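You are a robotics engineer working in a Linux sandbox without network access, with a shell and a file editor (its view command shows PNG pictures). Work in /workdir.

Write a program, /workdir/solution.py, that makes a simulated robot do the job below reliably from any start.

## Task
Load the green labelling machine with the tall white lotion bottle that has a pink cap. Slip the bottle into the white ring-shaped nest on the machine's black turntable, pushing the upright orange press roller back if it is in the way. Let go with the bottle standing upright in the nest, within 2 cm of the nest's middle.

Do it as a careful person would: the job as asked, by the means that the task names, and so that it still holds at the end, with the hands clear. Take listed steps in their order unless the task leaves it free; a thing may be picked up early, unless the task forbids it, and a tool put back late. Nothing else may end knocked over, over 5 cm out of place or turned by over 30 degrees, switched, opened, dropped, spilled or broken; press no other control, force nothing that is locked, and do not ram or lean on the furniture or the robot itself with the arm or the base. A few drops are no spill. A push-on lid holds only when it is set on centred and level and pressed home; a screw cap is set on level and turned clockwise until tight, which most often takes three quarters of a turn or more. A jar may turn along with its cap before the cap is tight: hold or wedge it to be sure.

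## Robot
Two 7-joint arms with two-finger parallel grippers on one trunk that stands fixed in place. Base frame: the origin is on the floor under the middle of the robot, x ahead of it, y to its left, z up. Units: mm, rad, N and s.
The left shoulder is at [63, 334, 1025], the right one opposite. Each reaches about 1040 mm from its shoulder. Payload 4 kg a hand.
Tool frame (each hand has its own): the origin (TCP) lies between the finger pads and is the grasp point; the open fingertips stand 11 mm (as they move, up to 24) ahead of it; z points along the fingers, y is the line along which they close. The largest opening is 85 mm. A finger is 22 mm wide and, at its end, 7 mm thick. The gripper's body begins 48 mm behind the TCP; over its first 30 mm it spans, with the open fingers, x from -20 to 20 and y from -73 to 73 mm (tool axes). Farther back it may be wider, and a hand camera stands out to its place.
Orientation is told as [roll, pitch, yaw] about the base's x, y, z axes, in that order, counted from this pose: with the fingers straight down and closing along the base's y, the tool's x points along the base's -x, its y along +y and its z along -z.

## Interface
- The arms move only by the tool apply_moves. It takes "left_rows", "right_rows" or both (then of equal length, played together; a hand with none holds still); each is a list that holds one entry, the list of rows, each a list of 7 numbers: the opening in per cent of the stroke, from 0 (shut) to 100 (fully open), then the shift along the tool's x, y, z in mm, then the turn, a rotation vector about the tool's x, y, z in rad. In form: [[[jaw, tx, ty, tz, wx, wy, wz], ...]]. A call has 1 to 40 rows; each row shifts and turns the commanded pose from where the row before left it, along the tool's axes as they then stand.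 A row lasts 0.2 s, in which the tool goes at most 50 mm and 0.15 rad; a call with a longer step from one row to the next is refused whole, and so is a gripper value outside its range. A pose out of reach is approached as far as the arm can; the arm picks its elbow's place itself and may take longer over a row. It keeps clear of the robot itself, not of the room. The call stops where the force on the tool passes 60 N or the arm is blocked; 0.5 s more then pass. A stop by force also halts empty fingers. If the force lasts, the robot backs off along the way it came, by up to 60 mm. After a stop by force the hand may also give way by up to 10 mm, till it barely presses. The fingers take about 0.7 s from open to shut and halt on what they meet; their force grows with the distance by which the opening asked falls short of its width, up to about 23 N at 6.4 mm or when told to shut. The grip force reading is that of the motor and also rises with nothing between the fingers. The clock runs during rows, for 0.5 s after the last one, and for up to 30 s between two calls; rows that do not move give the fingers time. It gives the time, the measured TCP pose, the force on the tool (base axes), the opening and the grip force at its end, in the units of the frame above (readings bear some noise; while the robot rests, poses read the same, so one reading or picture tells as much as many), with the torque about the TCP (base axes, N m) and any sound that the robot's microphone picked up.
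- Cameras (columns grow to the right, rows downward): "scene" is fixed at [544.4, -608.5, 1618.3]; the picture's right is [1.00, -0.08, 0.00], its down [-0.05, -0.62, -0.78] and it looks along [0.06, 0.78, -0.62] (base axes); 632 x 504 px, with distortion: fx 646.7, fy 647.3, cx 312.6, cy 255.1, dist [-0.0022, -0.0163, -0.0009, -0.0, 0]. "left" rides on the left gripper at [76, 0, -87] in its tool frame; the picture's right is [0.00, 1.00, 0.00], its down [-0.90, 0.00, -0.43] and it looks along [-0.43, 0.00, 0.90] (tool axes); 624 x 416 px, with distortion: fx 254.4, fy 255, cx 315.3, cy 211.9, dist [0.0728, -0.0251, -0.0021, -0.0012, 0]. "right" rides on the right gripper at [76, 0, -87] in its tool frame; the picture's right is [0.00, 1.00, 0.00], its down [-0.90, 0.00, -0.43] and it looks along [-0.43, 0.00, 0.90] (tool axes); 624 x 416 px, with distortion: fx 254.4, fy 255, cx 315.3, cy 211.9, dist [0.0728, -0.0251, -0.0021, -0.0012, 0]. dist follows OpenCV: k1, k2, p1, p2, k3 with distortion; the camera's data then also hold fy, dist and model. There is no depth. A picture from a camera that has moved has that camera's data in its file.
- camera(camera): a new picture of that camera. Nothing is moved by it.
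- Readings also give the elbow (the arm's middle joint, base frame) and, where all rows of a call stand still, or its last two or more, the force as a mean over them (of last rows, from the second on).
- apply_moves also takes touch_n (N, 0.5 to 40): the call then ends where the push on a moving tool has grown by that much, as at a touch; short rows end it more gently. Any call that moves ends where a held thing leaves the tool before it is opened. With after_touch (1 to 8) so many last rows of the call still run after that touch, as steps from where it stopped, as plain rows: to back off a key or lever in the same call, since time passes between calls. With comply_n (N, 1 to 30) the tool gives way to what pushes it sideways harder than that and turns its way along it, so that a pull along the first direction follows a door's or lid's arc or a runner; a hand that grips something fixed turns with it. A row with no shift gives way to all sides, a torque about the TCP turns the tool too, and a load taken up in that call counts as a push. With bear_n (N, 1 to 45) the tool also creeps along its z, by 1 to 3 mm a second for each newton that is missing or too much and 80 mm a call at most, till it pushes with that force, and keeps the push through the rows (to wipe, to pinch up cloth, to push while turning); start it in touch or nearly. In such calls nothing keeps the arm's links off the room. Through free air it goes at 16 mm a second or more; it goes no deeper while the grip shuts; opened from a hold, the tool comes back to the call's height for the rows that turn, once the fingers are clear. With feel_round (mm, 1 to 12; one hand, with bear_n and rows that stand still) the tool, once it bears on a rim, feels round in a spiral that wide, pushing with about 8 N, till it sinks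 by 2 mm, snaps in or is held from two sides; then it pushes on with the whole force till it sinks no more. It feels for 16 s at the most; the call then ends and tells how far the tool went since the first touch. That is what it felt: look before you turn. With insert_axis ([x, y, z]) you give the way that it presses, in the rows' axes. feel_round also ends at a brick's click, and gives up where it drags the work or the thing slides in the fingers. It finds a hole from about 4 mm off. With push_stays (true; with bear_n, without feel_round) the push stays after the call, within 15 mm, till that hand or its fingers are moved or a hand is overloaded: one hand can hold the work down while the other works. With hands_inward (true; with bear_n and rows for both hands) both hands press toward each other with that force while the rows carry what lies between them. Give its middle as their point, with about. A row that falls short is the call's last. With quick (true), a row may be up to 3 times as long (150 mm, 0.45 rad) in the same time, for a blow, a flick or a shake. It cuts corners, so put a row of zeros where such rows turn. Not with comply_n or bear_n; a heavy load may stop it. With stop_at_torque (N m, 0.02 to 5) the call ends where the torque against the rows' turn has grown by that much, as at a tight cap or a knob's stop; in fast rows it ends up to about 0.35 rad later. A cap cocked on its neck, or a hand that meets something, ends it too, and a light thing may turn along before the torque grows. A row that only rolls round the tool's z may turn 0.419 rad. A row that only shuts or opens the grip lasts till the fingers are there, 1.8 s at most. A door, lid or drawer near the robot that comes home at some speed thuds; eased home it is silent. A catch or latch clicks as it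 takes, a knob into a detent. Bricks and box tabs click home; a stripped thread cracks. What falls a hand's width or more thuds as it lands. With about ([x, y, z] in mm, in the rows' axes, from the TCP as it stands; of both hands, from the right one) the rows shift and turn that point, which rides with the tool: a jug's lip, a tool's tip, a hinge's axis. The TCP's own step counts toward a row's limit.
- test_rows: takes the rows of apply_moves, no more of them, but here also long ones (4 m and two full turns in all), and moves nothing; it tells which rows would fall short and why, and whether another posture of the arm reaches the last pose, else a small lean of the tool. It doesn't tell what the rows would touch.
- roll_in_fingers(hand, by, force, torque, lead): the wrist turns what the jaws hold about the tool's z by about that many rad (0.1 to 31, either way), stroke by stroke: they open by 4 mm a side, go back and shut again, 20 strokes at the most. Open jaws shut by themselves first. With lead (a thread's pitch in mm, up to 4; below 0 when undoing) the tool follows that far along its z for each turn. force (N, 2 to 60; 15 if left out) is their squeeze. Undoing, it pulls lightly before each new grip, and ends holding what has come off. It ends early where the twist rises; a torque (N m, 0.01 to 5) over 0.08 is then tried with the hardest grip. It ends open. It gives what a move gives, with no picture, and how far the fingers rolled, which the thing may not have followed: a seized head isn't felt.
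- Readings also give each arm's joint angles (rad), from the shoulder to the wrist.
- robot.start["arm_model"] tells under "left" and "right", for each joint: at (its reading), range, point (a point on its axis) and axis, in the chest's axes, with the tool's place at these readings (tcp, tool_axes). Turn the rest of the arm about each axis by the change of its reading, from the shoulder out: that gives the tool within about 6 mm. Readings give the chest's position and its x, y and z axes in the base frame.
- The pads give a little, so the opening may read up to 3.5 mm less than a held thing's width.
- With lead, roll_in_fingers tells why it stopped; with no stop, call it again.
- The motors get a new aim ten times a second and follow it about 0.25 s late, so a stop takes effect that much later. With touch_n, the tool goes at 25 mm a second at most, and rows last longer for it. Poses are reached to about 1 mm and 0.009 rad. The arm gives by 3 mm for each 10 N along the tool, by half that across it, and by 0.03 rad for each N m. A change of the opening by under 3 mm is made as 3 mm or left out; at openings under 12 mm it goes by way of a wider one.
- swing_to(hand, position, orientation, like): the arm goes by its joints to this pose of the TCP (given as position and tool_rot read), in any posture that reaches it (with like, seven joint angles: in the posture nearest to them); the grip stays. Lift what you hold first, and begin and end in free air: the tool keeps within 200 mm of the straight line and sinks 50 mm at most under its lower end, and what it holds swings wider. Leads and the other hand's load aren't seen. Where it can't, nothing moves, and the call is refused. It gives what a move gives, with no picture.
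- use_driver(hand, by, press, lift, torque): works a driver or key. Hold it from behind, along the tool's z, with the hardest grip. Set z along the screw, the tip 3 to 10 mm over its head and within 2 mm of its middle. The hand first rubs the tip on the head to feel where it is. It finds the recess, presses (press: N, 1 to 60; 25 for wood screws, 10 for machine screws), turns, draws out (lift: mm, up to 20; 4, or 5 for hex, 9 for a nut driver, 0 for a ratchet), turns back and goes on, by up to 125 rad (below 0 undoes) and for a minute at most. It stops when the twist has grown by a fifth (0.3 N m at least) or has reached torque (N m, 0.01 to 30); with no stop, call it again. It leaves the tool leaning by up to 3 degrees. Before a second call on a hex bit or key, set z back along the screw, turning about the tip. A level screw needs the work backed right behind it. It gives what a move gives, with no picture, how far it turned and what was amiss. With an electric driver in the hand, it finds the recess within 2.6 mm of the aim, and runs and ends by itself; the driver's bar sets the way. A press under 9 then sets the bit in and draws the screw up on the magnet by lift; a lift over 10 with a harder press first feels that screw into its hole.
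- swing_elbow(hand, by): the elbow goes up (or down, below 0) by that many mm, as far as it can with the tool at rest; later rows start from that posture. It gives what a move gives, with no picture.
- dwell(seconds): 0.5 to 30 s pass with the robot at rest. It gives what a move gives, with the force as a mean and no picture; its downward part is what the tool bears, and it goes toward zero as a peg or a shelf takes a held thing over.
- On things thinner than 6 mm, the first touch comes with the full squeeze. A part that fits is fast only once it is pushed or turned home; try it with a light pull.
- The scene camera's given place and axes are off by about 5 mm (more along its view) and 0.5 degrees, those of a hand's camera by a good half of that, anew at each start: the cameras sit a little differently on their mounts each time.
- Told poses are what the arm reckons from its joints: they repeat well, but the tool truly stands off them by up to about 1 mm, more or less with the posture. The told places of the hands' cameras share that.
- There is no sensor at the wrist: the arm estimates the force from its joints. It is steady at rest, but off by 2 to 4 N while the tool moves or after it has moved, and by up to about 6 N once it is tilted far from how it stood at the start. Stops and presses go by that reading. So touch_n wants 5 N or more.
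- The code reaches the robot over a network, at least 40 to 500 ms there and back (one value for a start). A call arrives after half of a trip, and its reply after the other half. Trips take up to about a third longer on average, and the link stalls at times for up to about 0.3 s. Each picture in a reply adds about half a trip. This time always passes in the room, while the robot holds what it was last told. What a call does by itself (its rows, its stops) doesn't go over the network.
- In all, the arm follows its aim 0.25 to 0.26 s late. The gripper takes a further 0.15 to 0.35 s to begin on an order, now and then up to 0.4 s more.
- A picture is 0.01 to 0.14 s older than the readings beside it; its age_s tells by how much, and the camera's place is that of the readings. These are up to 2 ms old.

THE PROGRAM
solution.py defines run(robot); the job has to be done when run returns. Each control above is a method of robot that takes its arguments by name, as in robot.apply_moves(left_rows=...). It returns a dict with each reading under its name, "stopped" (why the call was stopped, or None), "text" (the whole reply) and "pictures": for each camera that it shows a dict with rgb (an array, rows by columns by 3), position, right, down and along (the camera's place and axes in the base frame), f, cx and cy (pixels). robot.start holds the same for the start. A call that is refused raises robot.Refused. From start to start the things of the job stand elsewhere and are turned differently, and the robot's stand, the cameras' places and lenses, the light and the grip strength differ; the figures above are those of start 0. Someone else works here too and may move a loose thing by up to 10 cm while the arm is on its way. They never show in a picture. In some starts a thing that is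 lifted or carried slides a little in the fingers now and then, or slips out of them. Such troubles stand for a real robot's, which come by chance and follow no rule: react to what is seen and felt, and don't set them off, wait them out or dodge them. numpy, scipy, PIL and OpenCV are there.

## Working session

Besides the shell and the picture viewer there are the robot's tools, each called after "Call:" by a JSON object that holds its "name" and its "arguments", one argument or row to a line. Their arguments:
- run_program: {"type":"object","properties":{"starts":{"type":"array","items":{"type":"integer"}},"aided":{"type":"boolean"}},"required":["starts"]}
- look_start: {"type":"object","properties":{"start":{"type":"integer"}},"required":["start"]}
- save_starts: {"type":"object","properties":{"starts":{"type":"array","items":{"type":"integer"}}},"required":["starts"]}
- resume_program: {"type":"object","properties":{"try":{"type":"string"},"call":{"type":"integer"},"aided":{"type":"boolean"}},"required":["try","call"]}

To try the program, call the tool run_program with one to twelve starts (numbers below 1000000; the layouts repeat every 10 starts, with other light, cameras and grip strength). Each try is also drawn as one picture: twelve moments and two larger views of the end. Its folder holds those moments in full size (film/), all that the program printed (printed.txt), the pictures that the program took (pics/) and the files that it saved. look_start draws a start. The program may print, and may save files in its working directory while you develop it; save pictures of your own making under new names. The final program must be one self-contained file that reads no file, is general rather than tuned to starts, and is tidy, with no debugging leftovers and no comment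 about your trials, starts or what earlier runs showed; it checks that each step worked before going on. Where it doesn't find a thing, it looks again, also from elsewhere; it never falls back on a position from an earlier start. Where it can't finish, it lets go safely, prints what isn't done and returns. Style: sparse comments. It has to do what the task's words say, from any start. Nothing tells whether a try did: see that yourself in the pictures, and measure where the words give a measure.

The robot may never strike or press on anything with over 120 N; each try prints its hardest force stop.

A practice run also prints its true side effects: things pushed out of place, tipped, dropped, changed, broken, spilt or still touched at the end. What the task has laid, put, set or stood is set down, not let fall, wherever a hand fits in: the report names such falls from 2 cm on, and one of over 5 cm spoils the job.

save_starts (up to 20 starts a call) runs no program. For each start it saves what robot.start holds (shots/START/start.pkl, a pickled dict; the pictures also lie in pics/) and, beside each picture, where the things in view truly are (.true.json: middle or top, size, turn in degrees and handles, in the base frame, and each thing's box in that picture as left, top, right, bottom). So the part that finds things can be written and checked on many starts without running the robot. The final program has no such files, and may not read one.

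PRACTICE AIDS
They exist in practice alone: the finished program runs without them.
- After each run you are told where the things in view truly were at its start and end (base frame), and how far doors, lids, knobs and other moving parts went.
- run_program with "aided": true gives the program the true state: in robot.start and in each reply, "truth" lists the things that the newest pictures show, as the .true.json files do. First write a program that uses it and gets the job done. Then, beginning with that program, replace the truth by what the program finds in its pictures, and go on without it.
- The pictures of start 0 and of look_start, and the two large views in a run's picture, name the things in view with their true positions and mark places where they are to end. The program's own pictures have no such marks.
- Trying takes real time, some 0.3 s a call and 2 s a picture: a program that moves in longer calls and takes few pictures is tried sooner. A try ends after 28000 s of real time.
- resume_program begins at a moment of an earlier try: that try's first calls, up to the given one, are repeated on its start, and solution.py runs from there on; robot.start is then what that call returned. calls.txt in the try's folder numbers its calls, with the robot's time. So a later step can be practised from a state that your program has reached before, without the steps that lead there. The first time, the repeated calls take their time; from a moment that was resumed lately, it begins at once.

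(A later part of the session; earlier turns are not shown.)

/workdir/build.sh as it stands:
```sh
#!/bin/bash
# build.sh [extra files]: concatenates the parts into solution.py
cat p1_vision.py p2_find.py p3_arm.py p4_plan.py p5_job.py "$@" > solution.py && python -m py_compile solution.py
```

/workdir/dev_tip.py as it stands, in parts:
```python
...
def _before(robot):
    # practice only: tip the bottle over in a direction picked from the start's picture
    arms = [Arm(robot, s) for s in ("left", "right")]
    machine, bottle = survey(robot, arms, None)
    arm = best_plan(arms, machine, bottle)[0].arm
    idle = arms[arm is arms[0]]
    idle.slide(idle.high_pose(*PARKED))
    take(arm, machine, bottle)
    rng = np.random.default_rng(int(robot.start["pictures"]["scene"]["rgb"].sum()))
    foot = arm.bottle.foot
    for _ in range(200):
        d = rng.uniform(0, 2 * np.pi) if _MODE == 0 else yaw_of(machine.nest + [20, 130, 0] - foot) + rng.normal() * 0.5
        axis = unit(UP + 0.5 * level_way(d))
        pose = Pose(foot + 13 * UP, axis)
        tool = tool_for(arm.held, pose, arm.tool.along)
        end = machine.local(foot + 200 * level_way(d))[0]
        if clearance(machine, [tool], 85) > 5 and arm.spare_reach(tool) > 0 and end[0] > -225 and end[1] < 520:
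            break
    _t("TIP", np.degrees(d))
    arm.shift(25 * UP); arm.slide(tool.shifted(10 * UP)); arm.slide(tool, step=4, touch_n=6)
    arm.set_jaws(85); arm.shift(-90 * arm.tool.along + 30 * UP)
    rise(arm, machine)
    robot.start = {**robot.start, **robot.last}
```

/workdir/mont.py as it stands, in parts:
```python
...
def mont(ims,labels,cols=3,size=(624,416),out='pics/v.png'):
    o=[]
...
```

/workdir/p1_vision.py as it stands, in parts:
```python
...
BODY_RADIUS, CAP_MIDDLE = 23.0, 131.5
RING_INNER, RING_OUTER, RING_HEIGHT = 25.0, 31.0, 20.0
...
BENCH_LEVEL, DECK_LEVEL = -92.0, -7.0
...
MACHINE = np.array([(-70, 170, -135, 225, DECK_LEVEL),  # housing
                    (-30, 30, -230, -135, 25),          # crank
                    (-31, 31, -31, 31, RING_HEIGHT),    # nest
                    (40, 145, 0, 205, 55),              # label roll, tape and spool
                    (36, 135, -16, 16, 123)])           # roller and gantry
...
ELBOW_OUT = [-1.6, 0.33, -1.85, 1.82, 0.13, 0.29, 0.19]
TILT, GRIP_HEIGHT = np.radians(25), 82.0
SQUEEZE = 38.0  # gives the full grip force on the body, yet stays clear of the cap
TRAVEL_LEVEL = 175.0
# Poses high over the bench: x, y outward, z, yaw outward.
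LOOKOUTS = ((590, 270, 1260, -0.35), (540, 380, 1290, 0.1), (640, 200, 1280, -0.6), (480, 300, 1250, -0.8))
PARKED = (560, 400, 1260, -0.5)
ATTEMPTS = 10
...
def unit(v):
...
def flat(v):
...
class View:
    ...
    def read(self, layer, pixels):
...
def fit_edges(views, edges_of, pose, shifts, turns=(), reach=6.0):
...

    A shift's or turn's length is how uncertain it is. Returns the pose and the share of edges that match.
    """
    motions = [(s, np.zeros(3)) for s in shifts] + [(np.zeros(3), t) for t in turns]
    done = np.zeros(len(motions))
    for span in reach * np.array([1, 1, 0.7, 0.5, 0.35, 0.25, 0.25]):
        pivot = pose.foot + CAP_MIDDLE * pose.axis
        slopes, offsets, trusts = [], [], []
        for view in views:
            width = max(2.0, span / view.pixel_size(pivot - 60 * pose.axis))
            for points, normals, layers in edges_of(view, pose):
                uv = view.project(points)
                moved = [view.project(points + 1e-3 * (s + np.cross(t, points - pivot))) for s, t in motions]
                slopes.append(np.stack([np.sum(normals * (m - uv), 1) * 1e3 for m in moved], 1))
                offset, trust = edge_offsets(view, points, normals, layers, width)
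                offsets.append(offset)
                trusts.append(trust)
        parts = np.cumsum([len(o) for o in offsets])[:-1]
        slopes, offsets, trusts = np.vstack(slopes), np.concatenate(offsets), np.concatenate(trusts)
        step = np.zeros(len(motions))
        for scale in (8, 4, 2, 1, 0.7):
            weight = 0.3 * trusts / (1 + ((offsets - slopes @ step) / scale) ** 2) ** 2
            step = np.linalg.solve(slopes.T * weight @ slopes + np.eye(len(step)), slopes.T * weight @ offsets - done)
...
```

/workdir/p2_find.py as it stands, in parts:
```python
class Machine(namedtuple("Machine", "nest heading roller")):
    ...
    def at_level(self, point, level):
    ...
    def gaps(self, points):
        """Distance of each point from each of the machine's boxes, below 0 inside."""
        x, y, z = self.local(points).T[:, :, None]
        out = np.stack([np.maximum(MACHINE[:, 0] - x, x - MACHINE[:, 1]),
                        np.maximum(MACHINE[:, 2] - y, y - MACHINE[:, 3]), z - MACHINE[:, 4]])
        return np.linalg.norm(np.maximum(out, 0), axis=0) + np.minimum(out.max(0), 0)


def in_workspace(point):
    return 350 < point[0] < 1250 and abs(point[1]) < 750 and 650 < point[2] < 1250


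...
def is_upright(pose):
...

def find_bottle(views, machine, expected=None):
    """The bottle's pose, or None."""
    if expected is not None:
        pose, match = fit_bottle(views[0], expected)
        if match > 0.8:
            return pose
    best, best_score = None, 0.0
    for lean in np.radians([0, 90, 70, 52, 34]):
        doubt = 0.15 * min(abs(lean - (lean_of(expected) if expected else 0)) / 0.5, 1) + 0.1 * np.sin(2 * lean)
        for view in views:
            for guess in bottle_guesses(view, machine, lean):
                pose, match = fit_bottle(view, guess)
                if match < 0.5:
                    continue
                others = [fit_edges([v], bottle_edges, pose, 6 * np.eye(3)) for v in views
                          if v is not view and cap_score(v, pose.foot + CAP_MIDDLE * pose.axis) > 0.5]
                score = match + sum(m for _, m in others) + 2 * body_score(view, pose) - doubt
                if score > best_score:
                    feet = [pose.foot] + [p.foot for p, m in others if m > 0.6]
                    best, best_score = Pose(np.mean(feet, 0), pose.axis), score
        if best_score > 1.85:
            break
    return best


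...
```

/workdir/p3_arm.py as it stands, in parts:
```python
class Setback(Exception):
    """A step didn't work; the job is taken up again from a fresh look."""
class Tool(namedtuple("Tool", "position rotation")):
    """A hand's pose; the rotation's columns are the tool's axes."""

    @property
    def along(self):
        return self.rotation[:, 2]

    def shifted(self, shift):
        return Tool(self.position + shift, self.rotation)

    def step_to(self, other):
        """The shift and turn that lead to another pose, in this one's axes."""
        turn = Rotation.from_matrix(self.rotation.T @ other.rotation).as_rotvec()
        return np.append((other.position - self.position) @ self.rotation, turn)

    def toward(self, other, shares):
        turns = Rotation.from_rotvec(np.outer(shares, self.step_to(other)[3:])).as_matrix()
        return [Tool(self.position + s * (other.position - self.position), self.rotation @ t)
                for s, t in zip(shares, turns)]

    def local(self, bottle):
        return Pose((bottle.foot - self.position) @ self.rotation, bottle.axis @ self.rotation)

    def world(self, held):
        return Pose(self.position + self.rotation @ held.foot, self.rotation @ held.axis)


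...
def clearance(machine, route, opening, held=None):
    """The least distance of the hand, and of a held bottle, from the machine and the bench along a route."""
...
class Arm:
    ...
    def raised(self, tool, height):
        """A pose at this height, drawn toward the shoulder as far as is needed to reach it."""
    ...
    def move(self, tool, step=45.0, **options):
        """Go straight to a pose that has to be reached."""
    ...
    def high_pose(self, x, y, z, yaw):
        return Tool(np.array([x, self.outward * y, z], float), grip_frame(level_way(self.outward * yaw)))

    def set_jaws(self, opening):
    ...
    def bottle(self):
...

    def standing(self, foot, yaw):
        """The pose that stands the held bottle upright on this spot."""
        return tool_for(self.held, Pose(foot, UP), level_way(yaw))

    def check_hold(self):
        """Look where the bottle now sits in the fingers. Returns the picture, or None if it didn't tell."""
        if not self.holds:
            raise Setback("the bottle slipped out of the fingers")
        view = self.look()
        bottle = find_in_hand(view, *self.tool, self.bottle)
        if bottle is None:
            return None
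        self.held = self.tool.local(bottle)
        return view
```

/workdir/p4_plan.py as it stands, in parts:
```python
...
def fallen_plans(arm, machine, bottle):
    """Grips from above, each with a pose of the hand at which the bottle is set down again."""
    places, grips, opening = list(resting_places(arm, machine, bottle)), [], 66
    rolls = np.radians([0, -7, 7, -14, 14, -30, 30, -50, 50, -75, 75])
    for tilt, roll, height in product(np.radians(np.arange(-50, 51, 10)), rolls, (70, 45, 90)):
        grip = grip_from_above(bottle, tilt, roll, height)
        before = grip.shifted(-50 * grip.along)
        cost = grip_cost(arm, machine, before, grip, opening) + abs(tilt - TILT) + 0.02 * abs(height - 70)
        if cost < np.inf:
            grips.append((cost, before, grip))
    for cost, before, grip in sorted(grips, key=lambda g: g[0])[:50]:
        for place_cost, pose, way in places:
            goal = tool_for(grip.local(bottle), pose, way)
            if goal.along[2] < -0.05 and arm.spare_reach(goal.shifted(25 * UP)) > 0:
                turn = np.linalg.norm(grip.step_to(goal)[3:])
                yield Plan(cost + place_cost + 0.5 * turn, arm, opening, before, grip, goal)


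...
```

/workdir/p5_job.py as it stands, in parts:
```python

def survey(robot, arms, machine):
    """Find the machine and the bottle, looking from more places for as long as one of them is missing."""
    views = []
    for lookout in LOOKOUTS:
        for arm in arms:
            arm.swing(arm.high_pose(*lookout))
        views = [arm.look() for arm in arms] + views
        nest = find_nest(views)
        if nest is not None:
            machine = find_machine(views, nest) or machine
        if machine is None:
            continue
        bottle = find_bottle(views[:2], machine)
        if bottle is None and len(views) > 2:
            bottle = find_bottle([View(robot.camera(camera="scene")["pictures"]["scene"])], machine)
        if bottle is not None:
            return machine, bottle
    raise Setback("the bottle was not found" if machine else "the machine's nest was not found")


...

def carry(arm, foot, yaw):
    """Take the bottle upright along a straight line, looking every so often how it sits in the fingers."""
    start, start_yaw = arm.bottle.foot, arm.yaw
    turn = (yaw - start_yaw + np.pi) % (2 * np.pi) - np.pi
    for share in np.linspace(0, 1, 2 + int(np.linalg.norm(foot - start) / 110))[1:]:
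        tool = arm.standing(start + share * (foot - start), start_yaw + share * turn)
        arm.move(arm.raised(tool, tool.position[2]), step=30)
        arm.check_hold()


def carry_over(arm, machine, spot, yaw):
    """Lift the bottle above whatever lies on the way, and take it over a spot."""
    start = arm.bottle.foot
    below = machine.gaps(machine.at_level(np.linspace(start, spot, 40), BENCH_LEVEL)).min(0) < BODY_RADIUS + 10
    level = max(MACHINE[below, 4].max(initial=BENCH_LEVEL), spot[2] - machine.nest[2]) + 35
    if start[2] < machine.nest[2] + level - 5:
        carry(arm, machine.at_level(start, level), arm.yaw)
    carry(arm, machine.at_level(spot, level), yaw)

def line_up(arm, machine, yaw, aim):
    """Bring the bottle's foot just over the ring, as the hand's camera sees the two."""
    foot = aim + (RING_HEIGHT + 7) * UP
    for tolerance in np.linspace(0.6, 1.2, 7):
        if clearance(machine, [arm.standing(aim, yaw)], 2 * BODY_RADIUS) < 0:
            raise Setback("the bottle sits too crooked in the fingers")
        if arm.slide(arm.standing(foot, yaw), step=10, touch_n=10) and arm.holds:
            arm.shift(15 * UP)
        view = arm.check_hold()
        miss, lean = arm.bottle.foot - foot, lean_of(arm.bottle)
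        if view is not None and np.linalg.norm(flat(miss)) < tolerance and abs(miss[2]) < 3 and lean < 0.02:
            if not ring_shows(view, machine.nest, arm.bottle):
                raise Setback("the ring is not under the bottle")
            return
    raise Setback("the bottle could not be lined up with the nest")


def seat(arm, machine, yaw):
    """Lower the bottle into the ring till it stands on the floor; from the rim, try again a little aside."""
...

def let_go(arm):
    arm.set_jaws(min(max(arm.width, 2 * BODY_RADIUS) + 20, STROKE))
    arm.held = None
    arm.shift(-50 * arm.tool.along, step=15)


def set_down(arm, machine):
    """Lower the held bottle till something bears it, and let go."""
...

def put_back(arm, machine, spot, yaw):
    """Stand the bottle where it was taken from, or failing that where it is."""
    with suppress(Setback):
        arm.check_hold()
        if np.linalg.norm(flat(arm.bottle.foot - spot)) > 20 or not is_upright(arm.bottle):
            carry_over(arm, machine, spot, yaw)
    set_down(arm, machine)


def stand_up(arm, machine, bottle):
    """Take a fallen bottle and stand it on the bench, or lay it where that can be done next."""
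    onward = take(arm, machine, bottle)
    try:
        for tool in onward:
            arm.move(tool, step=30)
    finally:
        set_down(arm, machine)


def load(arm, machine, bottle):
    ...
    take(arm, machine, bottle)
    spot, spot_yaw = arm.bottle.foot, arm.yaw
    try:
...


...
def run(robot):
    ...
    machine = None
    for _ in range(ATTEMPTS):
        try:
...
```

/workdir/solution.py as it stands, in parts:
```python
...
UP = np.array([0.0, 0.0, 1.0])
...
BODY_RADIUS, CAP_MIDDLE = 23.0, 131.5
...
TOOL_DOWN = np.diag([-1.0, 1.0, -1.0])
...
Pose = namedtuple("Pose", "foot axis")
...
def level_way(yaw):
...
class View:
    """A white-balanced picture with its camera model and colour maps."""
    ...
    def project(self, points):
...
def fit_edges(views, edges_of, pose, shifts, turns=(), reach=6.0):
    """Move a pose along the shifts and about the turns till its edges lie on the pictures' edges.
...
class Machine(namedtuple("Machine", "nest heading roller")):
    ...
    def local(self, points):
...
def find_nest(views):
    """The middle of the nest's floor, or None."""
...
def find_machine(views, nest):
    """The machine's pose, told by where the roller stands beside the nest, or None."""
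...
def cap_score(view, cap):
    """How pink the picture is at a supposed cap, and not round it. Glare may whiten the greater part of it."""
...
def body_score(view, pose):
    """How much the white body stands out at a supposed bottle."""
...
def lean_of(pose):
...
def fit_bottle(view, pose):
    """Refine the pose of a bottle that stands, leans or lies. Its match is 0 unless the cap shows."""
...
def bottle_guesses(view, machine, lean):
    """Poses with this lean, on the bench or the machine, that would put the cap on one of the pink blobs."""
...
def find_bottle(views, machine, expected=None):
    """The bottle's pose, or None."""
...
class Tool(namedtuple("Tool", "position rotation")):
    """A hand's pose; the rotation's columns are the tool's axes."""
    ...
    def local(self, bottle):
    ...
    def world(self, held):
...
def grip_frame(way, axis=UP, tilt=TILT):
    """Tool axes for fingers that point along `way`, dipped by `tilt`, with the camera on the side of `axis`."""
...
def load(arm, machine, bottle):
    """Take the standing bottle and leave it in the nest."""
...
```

View /workdir/pics/v.png

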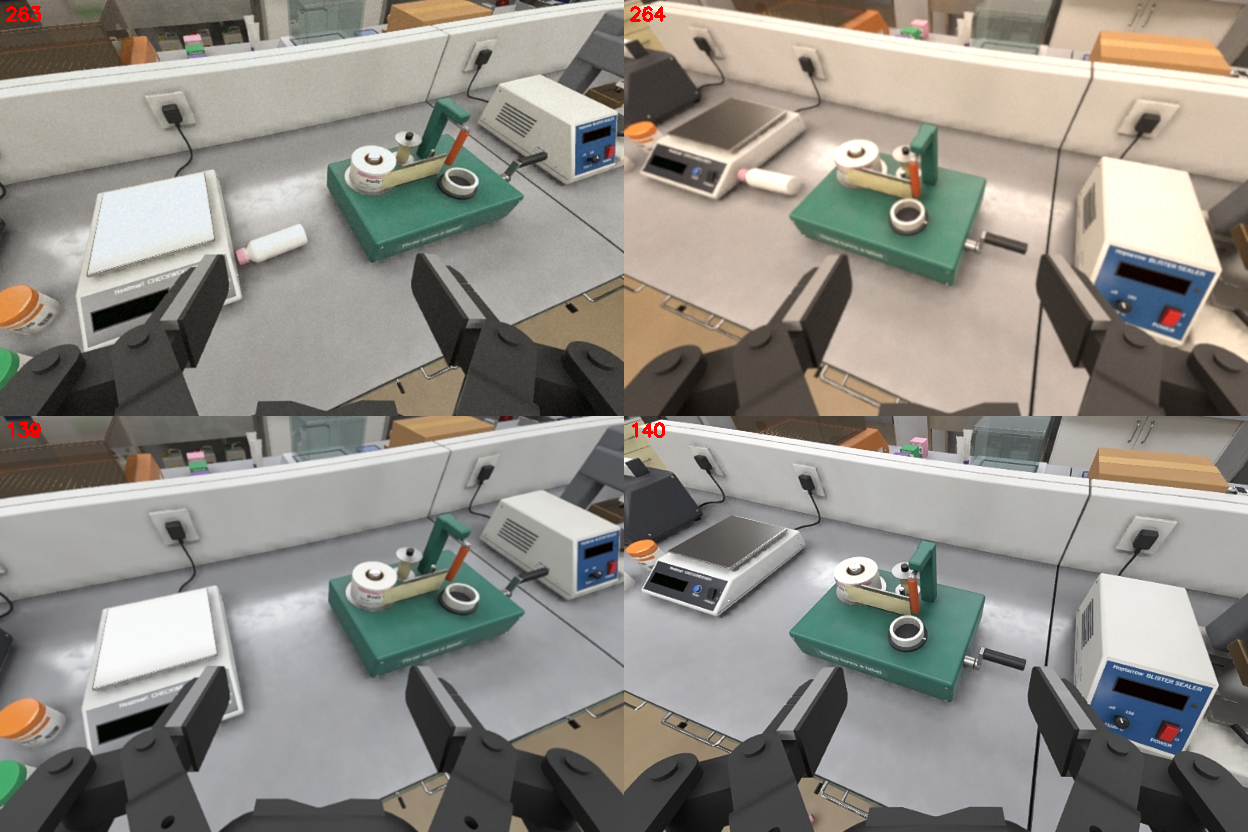

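```bash
cd /workdir && ./build.sh && cat > t12.py <<'EOF'
import sys,pickle,glob,numpy as np
from multiprocessing import Pool
import solution as S
from solution import *
np.set_printoptions(precision=2,suppress=True,linewidth=200)
def cands(views,machine):
    out=[]
    for lean in np.radians([0, 90, 70, 52, 34]):
        for k,view in enumerate(views):
            for guess in bottle_guesses(view, machine, lean):
                pose, match = fit_bottle(view, guess)
                if match < 0.5: continue
                cap=pose.foot + CAP_MIDDLE * pose.axis
                others = [fit_edges([v], bottle_edges, pose, 6 * np.eye(3))[1] for v in views if v is not view and cap_score(v, cap) > 0.5]
                out.append((match+sum(others)+2*body_score(view,pose),k,round(np.degrees(lean)),round(np.degrees(lean_of(pose))),match,others,cap_score(view,cap),body_score(view,pose),pose))
    return sorted(out,key=lambda o:-o[0])
def job(f):
    L=pickle.load(open(f,'rb')); res=[]; seen=[]
    for a,b in zip(L,L[1:]):
        if 'survey' in a['tag'] and 'survey' in b['tag'] and a['cam']=='left' and b['cam']=='right':
            t=next((t for t in (a['truth'] or [])+(b['truth'] or []) if t['name']=='lotion bottle'),None)
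            c=np.array(t['centre']) if t else np.zeros(3)
            if any(np.linalg.norm(c-s)<8 for s in seen): continue
            seen.append(c)
            views=[View(a['pic']),View(b['pic'])]
            nest=find_nest(views); m=find_machine(views,nest) if nest is not None else None
            if m is None: res.append(f'{f} {a["n"]} no machine'); continue
            cs=cands(views,m)
            ok=[o for o in cs if np.linalg.norm(o[-1].foot+70*o[-1].axis-c)<20]; bad=[o for o in cs if not any(o is p for p in ok)]
            far=[o for o in bad if np.linalg.norm(o[-1].foot+130*o[-1].axis-c)>130]
            d=lambda o:f'{o[0]:.2f}(v{o[1]} L{o[3]} m{o[4]:.2f} o{np.array(o[5])} c{o[6]:.2f} b{o[7]:.2f})'
            p=find_bottle(views,m); e=np.linalg.norm(p.foot+70*p.axis-c) if p else -1
            res.append(f'{f.split("/")[1][:11]} n{a["n"]} err {e:.0f} T {d(ok[0]) if ok else "-"} F {d(bad[0]) if bad else "-"}'+(f' FAR {d(far[0])}' if far else ''))
    return res
if __name__=='__main__':
    fs=sorted(g for p in sys.argv[1:] for g in glob.glob(f'runs/{p}/log.pkl'))
    with Pool(8) as P:
        for r in P.map(job,fs): print(*r,sep='\n')
EOF
OMP_NUM_THREADS=1 python t12.py '00[79]_*' '01[23]_*'
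```

```text
007_start21 n3 err 6 T 2.45(v0 L0 m0.98 o[0.99] c1.00 b0.24) F 1.56(v1 L22 m0.69 o[0.49] c0.98 b0.19)
007_start22 n3 err 5 T 2.13(v0 L0 m0.92 o[0.86] c1.00 b0.18) F 1.68(v1 L23 m0.71 o[0.55] c1.00 b0.21) FAR 0.94(v0 L40 m0.57 o[] c0.75 b0.19)
007_start23 n3 err 3 T 2.16(v1 L0 m0.88 o[1.] c0.98 b0.14) F 1.55(v1 L25 m0.71 o[0.49] c0.97 b0.18)
007_start25 n3 err 5 T 1.46(v0 L0 m0.56 o[0.65] c0.92 b0.12) F 1.45(v0 L40 m0.61 o[0.55] c0.92 b0.15) FAR 1.05(v0 L40 m0.61 o[] c0.79 b0.22)
runs/007_start25/log.pkl 73 no machine
007_start26 n3 err 2 T 2.43(v1 L0 m0.98 o[0.97] c0.96 b0.24) F 1.80(v1 L12 m0.77 o[0.52] c0.96 b0.25)
007_start27 n3 err 7 T 1.28(v0 L0 m0.92 o[] c0.97 b0.18) F 1.20(v0 L37 m0.82 o[] c0.97 b0.19)
007_start29 n3 err 7 T 1.02(v0 L0 m0.75 o[] c1.00 b0.14) F 1.20(v0 L36 m0.82 o[] c1.00 b0.19)
007_start31 n3 err 5 T 2.42(v0 L0 m0.99 o[0.97] c1.00 b0.23) F 1.59(v1 L22 m0.70 o[0.5] c0.99 b0.20) FAR 0.95(v0 L42 m0.52 o[] c0.74 b0.22)
007_start39 n3 err 7 T 1.40(v0 L0 m0.79 o[0.34] c0.99 b0.14) F 1.03(v0 L36 m0.80 o[] c0.99 b0.11)
009_start41 n3 err 7 T 2.39(v0 L0 m0.98 o[0.93] c0.99 b0.24) F 1.58(v1 L21 m0.69 o[0.49] c0.99 b0.20)
009_start41 n27 err 8 T 1.56(v1 L90 m0.98 o[] c0.90 b0.29) F 1.39(v1 L73 m0.82 o[] c0.88 b0.29) FAR 0.97(v0 L42 m0.53 o[] c0.75 b0.22)
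009_start41 n50 err 7 T 1.57(v1 L91 m0.97 o[] c0.99 b0.30) F 1.35(v1 L76 m0.76 o[] c0.96 b0.30)
009_start41 n88 err 8 T 1.24(v1 L0 m0.89 o[] c0.98 b0.18) F 1.24(v1 L23 m0.66 o[0.19] c0.98 b0.20)
009_start42 n3 err 6 T 2.15(v0 L0 m0.89 o[0.9] c1.00 b0.18) F 1.66(v1 L25 m0.70 o[0.55] c1.00 b0.21)
009_start42 n27 err 5 T 2.30(v0 L90 m0.94 o[0.78] c0.95 b0.29) F 1.41(v0 L77 m0.83 o[] c0.93 b0.29) FAR 0.95(v0 L39 m0.56 o[] c0.80 b0.20)
009_start42 n52 err 5 T 1.87(v1 L0 m0.90 o[0.66] c0.94 b0.15) F 1.41(v1 L39 m0.79 o[0.28] c0.94 b0.17) FAR 0.99(v0 L39 m0.59 o[] c0.79 b0.20)
009_start46 n3 err 5 T 2.33(v0 L0 m0.98 o[0.88] c0.93 b0.23) F 1.29(v1 L19 m0.66 o[0.16] c0.97 b0.24)
009_start46 n27 err 4 T 2.43(v0 L90 m0.89 o[0.96] c0.95 b0.29) F 1.41(v0 L76 m0.83 o[] c0.92 b0.29)
009_start46 n68 err 5 T 2.42(v0 L0 m1.00 o[0.94] c0.99 b0.24) F 1.21(v1 L23 m0.68 o[0.16] c0.98 b0.19)
012_start50 n3 err 6 T 2.03(v1 L0 m0.89 o[0.88] c0.99 b0.13) F 1.71(v1 L17 m0.84 o[0.53] c0.99 b0.17) FAR 1.05(v1 L90 m0.51 o[] c0.69 b0.27)
012_start50 n30 err 3 T 2.55(v1 L90 m0.98 o[1.] c0.93 b0.29) F 1.38(v0 L74 m0.79 o[] c0.94 b0.29) FAR 1.08(v0 L43 m0.57 o[] c0.90 b0.25)
012_start50 n57 err 2 T 2.41(v0 L0 m1.00 o[0.85] c0.98 b0.28) F 1.05(v1 L26 m0.70 o[] c0.99 b0.18)
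012_start50 n139 err 1136 T - F 0.89(v0 L40 m0.53 o[] c0.73 b0.18) FAR 0.89(v0 L40 m0.53 o[] c0.73 b0.18)
012_start54 n3 err 9 T 2.44(v0 L0 m1.00 o[0.92] c0.99 b0.26) F 1.56(v1 L14 m0.70 o[0.51] c0.97 b0.17) FAR 0.93(v0 L43 m0.52 o[] c0.72 b0.20)
012_start54 n27 err 9 T 1.34(v0 L90 m0.74 o[] c0.82 b0.30) F 1.38(v0 L60 m0.81 o[] c0.79 b0.28) FAR 0.94(v0 L43 m0.52 o[] c0.74 b0.21)
012_start54 n53 err 6 T 2.26(v0 L90 m0.69 o[0.97] c0.79 b0.30) F 1.34(v1 L80 m0.75 o[] c0.93 b0.29) FAR 1.13(v1 L62 m0.56 o[] c0.93 b0.28)
012_start54 n79 err 9 T 2.41(v0 L0 m1.00 o[0.91] c1.00 b0.25) F 1.25(v0 L35 m0.57 o[0.31] c1.00 b0.19)
012_start55 n3 err 5 T 1.54(v1 L0 m0.73 o[0.57] c1.00 b0.12) F 1.54(v1 L35 m0.65 o[0.61] c1.00 b0.14) FAR 0.94(v0 L40 m0.57 o[] c0.73 b0.19)
012_start55 n27 err 8 T 1.81(v1 L51 m0.78 o[0.59] c1.00 b0.22) F 0.90(v0 L40 m0.54 o[] c0.75 b0.18) FAR 0.90(v0 L40 m0.54 o[] c0.75 b0.18)
012_start55 n56 err 5 T 1.68(v1 L0 m0.77 o[0.64] c1.00 b0.13) F 1.67(v0 L30 m0.58 o[0.72] c0.99 b0.19) FAR 0.93(v0 L40 m0.54 o[] c0.80 b0.19)
013_start21 n3 err 6 T 2.45(v0 L0 m0.98 o[0.99] c1.00 b0.24) F 1.56(v1 L22 m0.69 o[0.49] c0.98 b0.19)
013_start21 n221 err 6 T 2.36(v0 L0 m0.96 o[0.93] c0.99 b0.23) F 1.47(v1 L20 m0.67 o[0.46] c0.96 b0.17)
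013_start21 n253 err 4 T 1.99(v0 L0 m0.80 o[0.79] c1.00 b0.20) F 1.51(v1 L36 m0.69 o[0.43] c0.98 b0.20)
013_start22 n3 err 4 T 2.15(v1 L0 m0.89 o[0.92] c1.00 b0.17) F 1.58(v1 L23 m0.70 o[0.45] c1.00 b0.21) FAR 0.99(v0 L40 m0.58 o[] c0.75 b0.20)
013_start22 n144 err 4 T 2.07(v1 L0 m0.86 o[0.87] c0.98 b0.17) F 1.41(v1 L80 m0.85 o[] c0.96 b0.28) FAR 1.33(v0 L40 m0.57 o[0.42] c0.77 b0.17)
013_start22 n229 err 4 T 2.04(v1 L0 m0.80 o[0.92] c0.99 b0.16) F 1.40(v1 L77 m0.86 o[] c0.92 b0.27) FAR 1.32(v0 L40 m0.58 o[0.37] c0.77 b0.19)
013_start22 n255 err 6 T 2.28(v1 L90 m0.72 o[0.98] c0.87 b0.29) F 1.44(v0 L73 m0.86 o[] c0.86 b0.29) FAR 1.17(v1 L38 m0.63 o[] c0.86 b0.27)
013_start42 n3 err 6 T 2.18(v0 L0 m0.89 o[0.92] c1.00 b0.18) F 1.48(v1 L81 m0.93 o[] c0.93 b0.27) FAR 1.12(v1 L90 m0.57 o[] c0.65 b0.28)
013_start42 n124 err 7 T 2.56(v0 L90 m0.99 o[0.97] c0.87 b0.30) F 1.28(v1 L79 m0.71 o[] c0.90 b0.28) FAR 0.97(v0 L40 m0.57 o[] c0.79 b0.20)
013_start42 n151 err 7 T 2.58(v0 L90 m1.00 o[0.98] c0.91 b0.30) F 1.60(v1 L85 m1.00 o[] c0.94 b0.30) FAR 1.16(v1 L60 m0.69 o[] c0.94 b0.23)
013_start42 n177 err 6 T 2.54(v0 L90 m0.97 o[0.97] c0.90 b0.30) F 1.59(v1 L84 m1.00 o[] c0.94 b0.30) FAR 1.21(v1 L64 m0.68 o[] c0.96 b0.27)
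013_start42 n206 err 6 T 2.46(v0 L0 m1.00 o[0.91] c0.98 b0.28) F 1.07(v0 L40 m0.63 o[] c0.76 b0.22) FAR 1.07(v0 L40 m0.63 o[] c0.76 b0.22)
013_start50 n3 err 6 T 2.03(v1 L0 m0.89 o[0.88] c0.99 b0.13) F 1.71(v1 L17 m0.84 o[0.53] c0.99 b0.17) FAR 1.05(v1 L90 m0.51 o[] c0.69 b0.27)
013_start50 n139 err 5 T 2.07(v1 L0 m0.95 o[0.85] c1.00 b0.14) F 1.38(v1 L59 m0.86 o[] c1.00 b0.26) FAR 1.07(v1 L90 m0.54 o[] c0.69 b0.27)
013_start50 n221 err 4 T 1.86(v0 L0 m0.85 o[0.66] c1.00 b0.17) F 1.36(v1 L37 m0.77 o[0.16] c0.99 b0.22) FAR 0.92(v0 L40 m0.52 o[] c0.75 b0.20)
013_start50 n281 err 3 T 2.19(v0 L0 m0.99 o[0.69] c1.00 b0.26) F 1.68(v1 L32 m0.79 o[0.53] c1.00 b0.18) FAR 0.91(v0 L40 m0.53 o[] c0.76 b0.19)
013_start50 n326 err 5 T 2.47(v1 L0 m1.00 o[0.92] c0.99 b0.28) F 0.88(v0 L40 m0.50 o[] c0.74 b0.19) FAR 0.88(v0 L40 m0.50 o[] c0.74 b0.19)
013_start50 n354 err 5 T 2.51(v1 L0 m0.97 o[0.99] c0.98 b0.28) F 1.08(v0 L69 m0.55 o[] c0.90 b0.26) FAR 0.88(v0 L40 m0.52 o[] c0.75 b0.18)
```

```bash
cd /workdir && python - <<'EOF'
import pickle
from mont import mont
S=[]
for r in ('007_start29','007_start25','012_start55'):
    S+=pickle.load(open(f'runs/{r}/log.pkl','rb'))[:2]
S=S[0::2]+S[1::2]
mont([l['pic']['rgb'][:,:,::-1] for l in S],[l['cam'] for l in S],cols=3,size=(468,312))
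EOF
grep -c REFUSED runs/01[23]*/trace.txt
```

```text
runs/012_start50/trace.txt:1
runs/012_start54/trace.txt:0
runs/012_start55/trace.txt:0
runs/013_start21/trace.txt:0
runs/013_start22/trace.txt:0
runs/013_start42/trace.txt:0
runs/013_start50/trace.txt:0
```

View /workdir/pics/v.png

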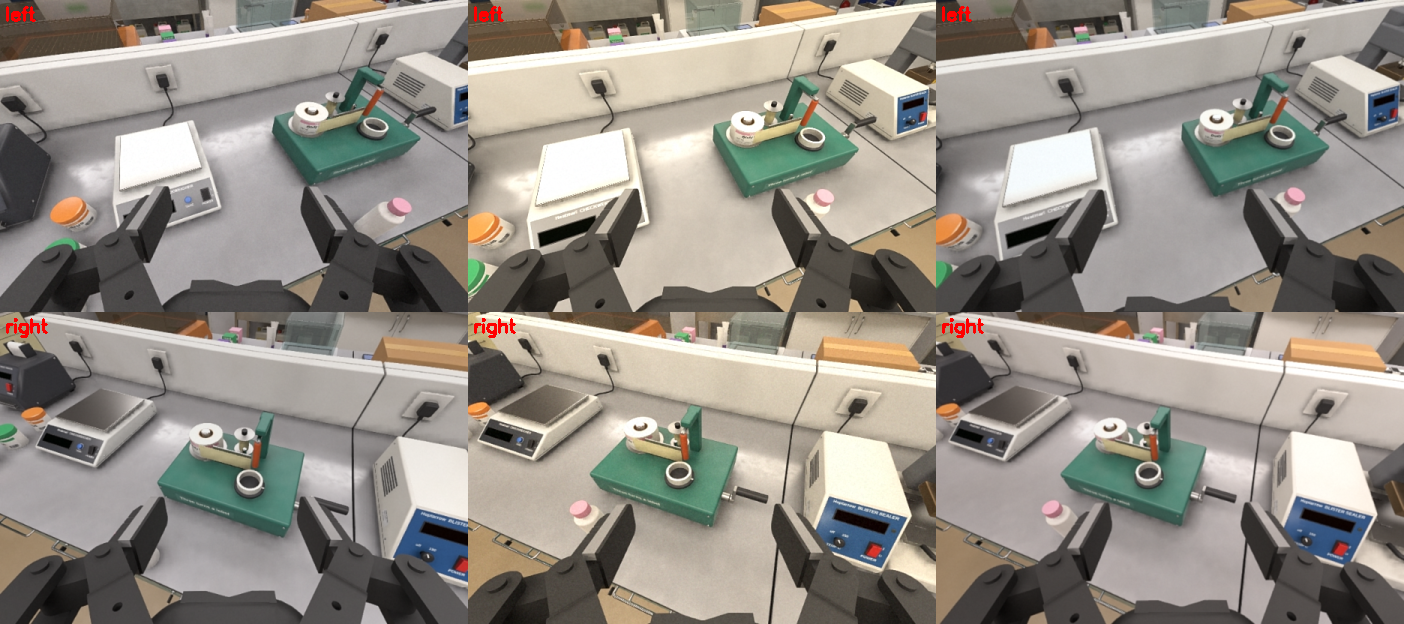

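```bash
cd /workdir && cat > t13.py <<'EOF'
import pickle,numpy as np,copy
from solution import *
L=pickle.load(open('runs/012_start55/log.pkl','rb'))
l=L[0]; v=View(l['pic']); last=l['last']
t0=Tool(np.array(last['left_position']),Rotation.from_euler('xyz',last['left_tool_rot']).as_matrix()@TOOL_DOWN)
pts={'front0':(610,0,890),'front-150':(610,-150,890),'front200':(610,200,890),'nestfar':(859,-125,1082),'nestR':(809,-225,1082),'farcap':(1040,210,1030),'left':(700,420,890)}
for x,y,z,yaw,tilt in ((590,270,1260,-.35,25),(590,270,1260,-.35,40),(560,250,1260,-.35,40),(540,250,1270,-.35,38),(520,250,1260,-.35,35),(500,250,1260,-.35,35),(560,250,1260,-.5,42)):
    for s in (1,-1):
        t=Tool(np.array([x,s*y,z],float),grip_frame(level_way(s*yaw),UP,np.radians(tilt)))
        w=t.position-310*t.along-np.array([63,s*334,1025])
        print((x,y,z,yaw,tilt) if s>0 else '   right','stretch',round(np.linalg.norm(w)),{k:tuple(int(a) for a in v.project(t0.world(t.local(Pose(np.array(p,float),UP))).foot)) for k,p in pts.items()})
EOF
python t13.py
```

```text
(590, 270, 1260, -0.35, 25) stretch 452 {'front0': (452, 312), 'front-150': (518, 285), 'front200': (350, 354), 'nestfar': (461, 129), 'nestR': (526, 132), 'farcap': (270, 137), 'left': (206, 349)}
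   right stretch 452 {'front0': (176, 312), 'front-150': (251, 342), 'front200': (89, 277), 'nestfar': (289, 159), 'nestR': (336, 194), 'farcap': (198, 102), 'left': (48, 212)}
(590, 270, 1260, -0.35, 40) stretch 530 {'front0': (443, 255), 'front-150': (511, 230), 'front200': (347, 291), 'nestfar': (484, 59), 'nestR': (557, 63), 'farcap': (264, 68), 'left': (216, 287)}
   right stretch 530 {'front0': (185, 255), 'front-150': (257, 282), 'front200': (94, 221), 'nestfar': (286, 100), 'nestR': (337, 143), 'farcap': (174, 18), 'left': (36, 154)}
(560, 250, 1260, -0.35, 40) stretch 513 {'front0': (426, 244), 'front-150': (493, 219), 'front200': (330, 279), 'nestfar': (463, 51), 'nestR': (534, 54), 'farcap': (250, 60), 'left': (202, 275)}
   right stretch 513 {'front0': (203, 244), 'front-150': (274, 270), 'front200': (113, 211), 'nestfar': (305, 90), 'nestR': (357, 131), 'farcap': (190, 12), 'left': (54, 146)}
(540, 250, 1270, -0.35, 38) stretch 501 {'front0': (419, 243), 'front-150': (483, 220), 'front200': (326, 277), 'nestfar': (450, 60), 'nestR': (517, 64), 'farcap': (250, 69), 'left': (202, 273)}
   right stretch 501 {'front0': (210, 243), 'front-150': (278, 268), 'front200': (124, 213), 'nestfar': (310, 96), 'nestR': (359, 134), 'farcap': (200, 25), 'left': (68, 151)}
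(520, 250, 1260, -0.35, 35) stretch 467 {'front0': (416, 244), 'front-150': (480, 221), 'front200': (323, 277), 'nestfar': (442, 65), 'nestR': (506, 67), 'farcap': (249, 74), 'left': (197, 273)}
   right stretch 467 {'front0': (213, 243), 'front-150': (282, 268), 'front200': (128, 213), 'nestfar': (314, 97), 'nestR': (362, 131), 'farcap': (208, 35), 'left': (74, 154)}
(500, 250, 1260, -0.35, 35) stretch 458 {'front0': (410, 235), 'front-150': (474, 213), 'front200': (319, 267), 'nestfar': (436, 58), 'nestR': (499, 61), 'farcap': (247, 69), 'left': (196, 263)}
   right stretch 458 {'front0': (218, 235), 'front-150': (286, 259), 'front200': (134, 206), 'nestfar': (318, 90), 'nestR': (366, 123), 'farcap': (212, 31), 'left': (81, 148)}
(560, 250, 1260, -0.5, 42) stretch 532 {'front0': (412, 222), 'front-150': (471, 189), 'front200': (325, 270), 'nestfar': (425, 27), 'nestR': (492, 24), 'farcap': (210, 57), 'left': (195, 285)}
   right stretch 532 {'front0': (217, 222), 'front-150': (281, 257), 'front200': (138, 179), 'nestfar': (336, 82), 'nestR': (383, 130), 'farcap': (233, -10), 'left': (92, 109)}
```

```bash
cd /workdir && python - <<'EOF'
def sub(f,a,b):
    s=open(f).read(); assert s.count(a)==1,(f,a,s.count(a)); open(f,'w').write(s.replace(a,b))
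sub('p1_vision.py',"""TILT, GRIP_HEIGHT = np.radians(25), 82.0
""","""TILT, LOOKOUT_TILT = np.radians([25, 37])
GRIP_HEIGHT, HIGHEST_GRIP = 82.0, 115.0
""")
sub('p1_vision.py',"""TRAVEL_LEVEL = 175.0
""","""TRAVEL_LEVEL, HEADROOM = 175.0, 22.0
""")
sub('p1_vision.py',"""LOOKOUTS = ((590, 270, 1260, -0.35), (540, 380, 1290, 0.1), (640, 200, 1280, -0.6), (480, 300, 1250, -0.8))
""","""LOOKOUTS = ((530, 250, 1260, -0.35), (560, 360, 1290, -0.55), (600, 190, 1290, -0.1), (510, 330, 1270, 0.1))
""")
sub('p3_arm.py',"""        return Tool(np.array([x, self.outward * y, z], float), grip_frame(level_way(self.outward * yaw)))
""","""        rotation = grip_frame(level_way(self.outward * yaw), UP, LOOKOUT_TILT)
        return Tool(np.array([x, self.outward * y, z], float), rotation)
""")
sub('p3_arm.py',"""    def check_hold(self):""","""    def carrying(self, foot, yaw):
        tool = self.standing(foot, yaw)
        return self.raised(tool, tool.position[2])

    def check_hold(self):""")
sub('p3_arm.py',"""    def standing(self, foot, yaw):""","""    @property
    def grip_height(self):
        return -self.held.foot @ self.held.axis

    def standing(self, foot, yaw):""")
sub('p2_find.py',"""def in_workspace(point):""","""    def has_room_under(self, point):
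        \"\"\"Whether a bottle let down from here would stand freely on the bench or on the housing.\"\"\"
        housing, *others = self.gaps(self.at_level(point, BENCH_LEVEL))[0]
        return min(abs(housing), *others) > BODY_RADIUS + 8


def in_workspace(point):""")
s=open('p2_find.py').read().replace("np.minimum(out.max(0), 0)\n\n\n    def","np.minimum(out.max(0), 0)\n\n    def");open('p2_find.py','w').write(s)
sub('p2_find.py',"""        doubt = 0.15 * min(abs(lean - (lean_of(expected) if expected else 0)) / 0.5, 1) + 0.1 * np.sin(2 * lean)
        for view in views:
            for guess in bottle_guesses(view, machine, lean):
                pose, match = fit_bottle(view, guess)
                if match < 0.5:
                    continue
""","""        for view in views:
            for guess in bottle_guesses(view, machine, lean):
                pose, match = fit_bottle(view, guess)
                doubt = doubt_about(pose, machine, expected)
                if match < 0.6 or doubt >= 1:
                    continue
""")
sub('p2_find.py',"""def find_bottle(views""","""def doubt_about(pose, machine, expected):
    \"\"\"What speaks against a pose: another lean than expected, nothing to lean on; 1 if it lies in the machine.\"\"\"
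    gap = machine.gaps(pose.foot + np.linspace(35, CAP_MIDDLE, 8)[:, None] * pose.axis).min()
    if gap < 8:
        return 1.0
    lean = lean_of(pose)
    slant = 0 if is_upright(pose) or lean > 1.45 else 0.1 if gap < BODY_RADIUS + 12 else 0.3
    return slant + 0.15 * min(abs(lean - (lean_of(expected) if expected else 0)) / 0.5, 1)


def find_bottle(views""")
sub('p4_plan.py',"[0, -7, 7, -14, 14, -30, 30, -50, 50, -75, 75]","[0, -7, 7, -14, 14, -20, 20, -32, 32, -50, 50, -75, 75]")
s=open('p5_job.py').read()
a=s.index('def carry(arm'); b=s.index('def line_up')
s=s[:a]+'''def carry(arm, machine, foot, yaw, **options):
    """Take the bottle upright to a place, up and then across, looking after each move how it sits in the fingers."""
    for _ in range(4):
        low = arm.bottle.foot[2] < foot[2] - 8
        goal = (flat(arm.bottle.foot) + foot[2] * UP, arm.yaw) if low else (foot, yaw)
        arm.move(arm.carrying(*goal), step=30, **options)
        arm.check_hold()
        if arm.grip_height > HIGHEST_GRIP and machine.has_room_under(arm.bottle.foot):
            raise Setback("the bottle slid too far in the fingers")
        if not low:
            return
    raise Setback("the bottle does not come up with the hand")


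def carry_level(arm, machine, place, yaw):
    """The lowest level at which bottle and hand pass this place."""
    for level in np.sort(np.append(MACHINE[:, 4], BENCH_LEVEL)) + HEADROOM:
        if clearance(machine, [arm.carrying(machine.at_level(place, level), yaw)], 2 * BODY_RADIUS, arm.held) > 15:
            break
    return level


def carry_over(arm, machine, spot, yaw):
    """Take the bottle over a spot, no higher than the things on the way call for."""
    start, start_yaw = arm.bottle.foot, arm.yaw
    shares = np.linspace(0, 1, 1 + round(np.linalg.norm(flat(spot - start)) / 15))[1:]
    places = start + np.outer(shares, spot - start)
    yaws = start_yaw + shares * ((yaw - start_yaw + np.pi) % (2 * np.pi) - np.pi)
    levels = [start[2] - machine.nest[2]] + [carry_level(arm, machine, *stop) for stop in zip(places, yaws)]
    levels = np.maximum.accumulate(levels)[1:]
    for level in np.unique(levels):
        leg = np.flatnonzero(levels == level)
        for *_, stop in np.array_split(leg, 1 + len(leg) // 10):
            carry(arm, machine, machine.at_level(places[stop], level), yaws[stop])


'''+s[b:]
a=s.index('def put_back'); b=s.index('def stand_up')
s=s[:a]+'''def put_back(arm, machine, way_back):
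    """Stand the bottle down at the first place with room for it."""
    with suppress(Setback):
        arm.check_hold()
        for spot, yaw in way_back:
            if not machine.has_room_under(arm.bottle.foot):
                carry_over(arm, machine, spot, yaw)
        if not is_upright(arm.bottle):
            carry(arm, machine, arm.bottle.foot + 10 * UP, arm.yaw)
    set_down(arm, machine)


'''+s[b:]
a=s.index('    spot, spot_yaw = arm.bottle.foot'); b=s.index('    let_go(arm)\n\n\ndef is_loaded')
s=s[:a]+'''    start, start_yaw = arm.bottle.foot, arm.yaw
    before_roll = start - max(machine.local(start)[0, 0] + 25, 0) * level_way(machine.heading)
    beside_ring = machine.nest + 72 * unit(flat(before_roll - machine.nest))
    try:
        arm.check_hold()
        carry_over(arm, machine, before_roll, start_yaw)
        carry_over(arm, machine, beside_ring, yaw)
        carry(arm, machine, machine.nest + (RING_HEIGHT + HEADROOM) * UP, yaw, touch_n=10)
        seat(arm, machine, yaw)
    except Setback:
        if arm.holds and not machine.has_room_under(arm.bottle.foot):
            arm.machine = None
        put_back(arm, machine, [(before_roll, start_yaw), (start, start_yaw)])
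        raise
'''+s[b:]
s=s.replace('''def survey(robot, arms, machine):''','''def survey(robot, arms, machine, first):''').replace("    for lookout in LOOKOUTS:\n","    for lookout in np.roll(LOOKOUTS, -first, axis=0):\n")
s=s.replace("    for _ in range(ATTEMPTS):","    for number in range(ATTEMPTS):").replace("survey(robot, arms, machine)\n","survey(robot, arms, machine, number)\n")
open('p5_job.py','w').write(s)
sub('dev_tip.py','survey(robot, arms, None)','survey(robot, arms, None, 0)')
EOF
./build.sh && OMP_NUM_THREADS=1 python t12.py '00[79]_*' '01[23]_*' | awk '{print $1,$2,$3,$4}' | awk '$4>12||$4<0||$3!="err"' ; ./build.sh dev_tail.py
```

```text
runs/007_start25/log.pkl 73 no machine
012_start50 n139 err -1
```

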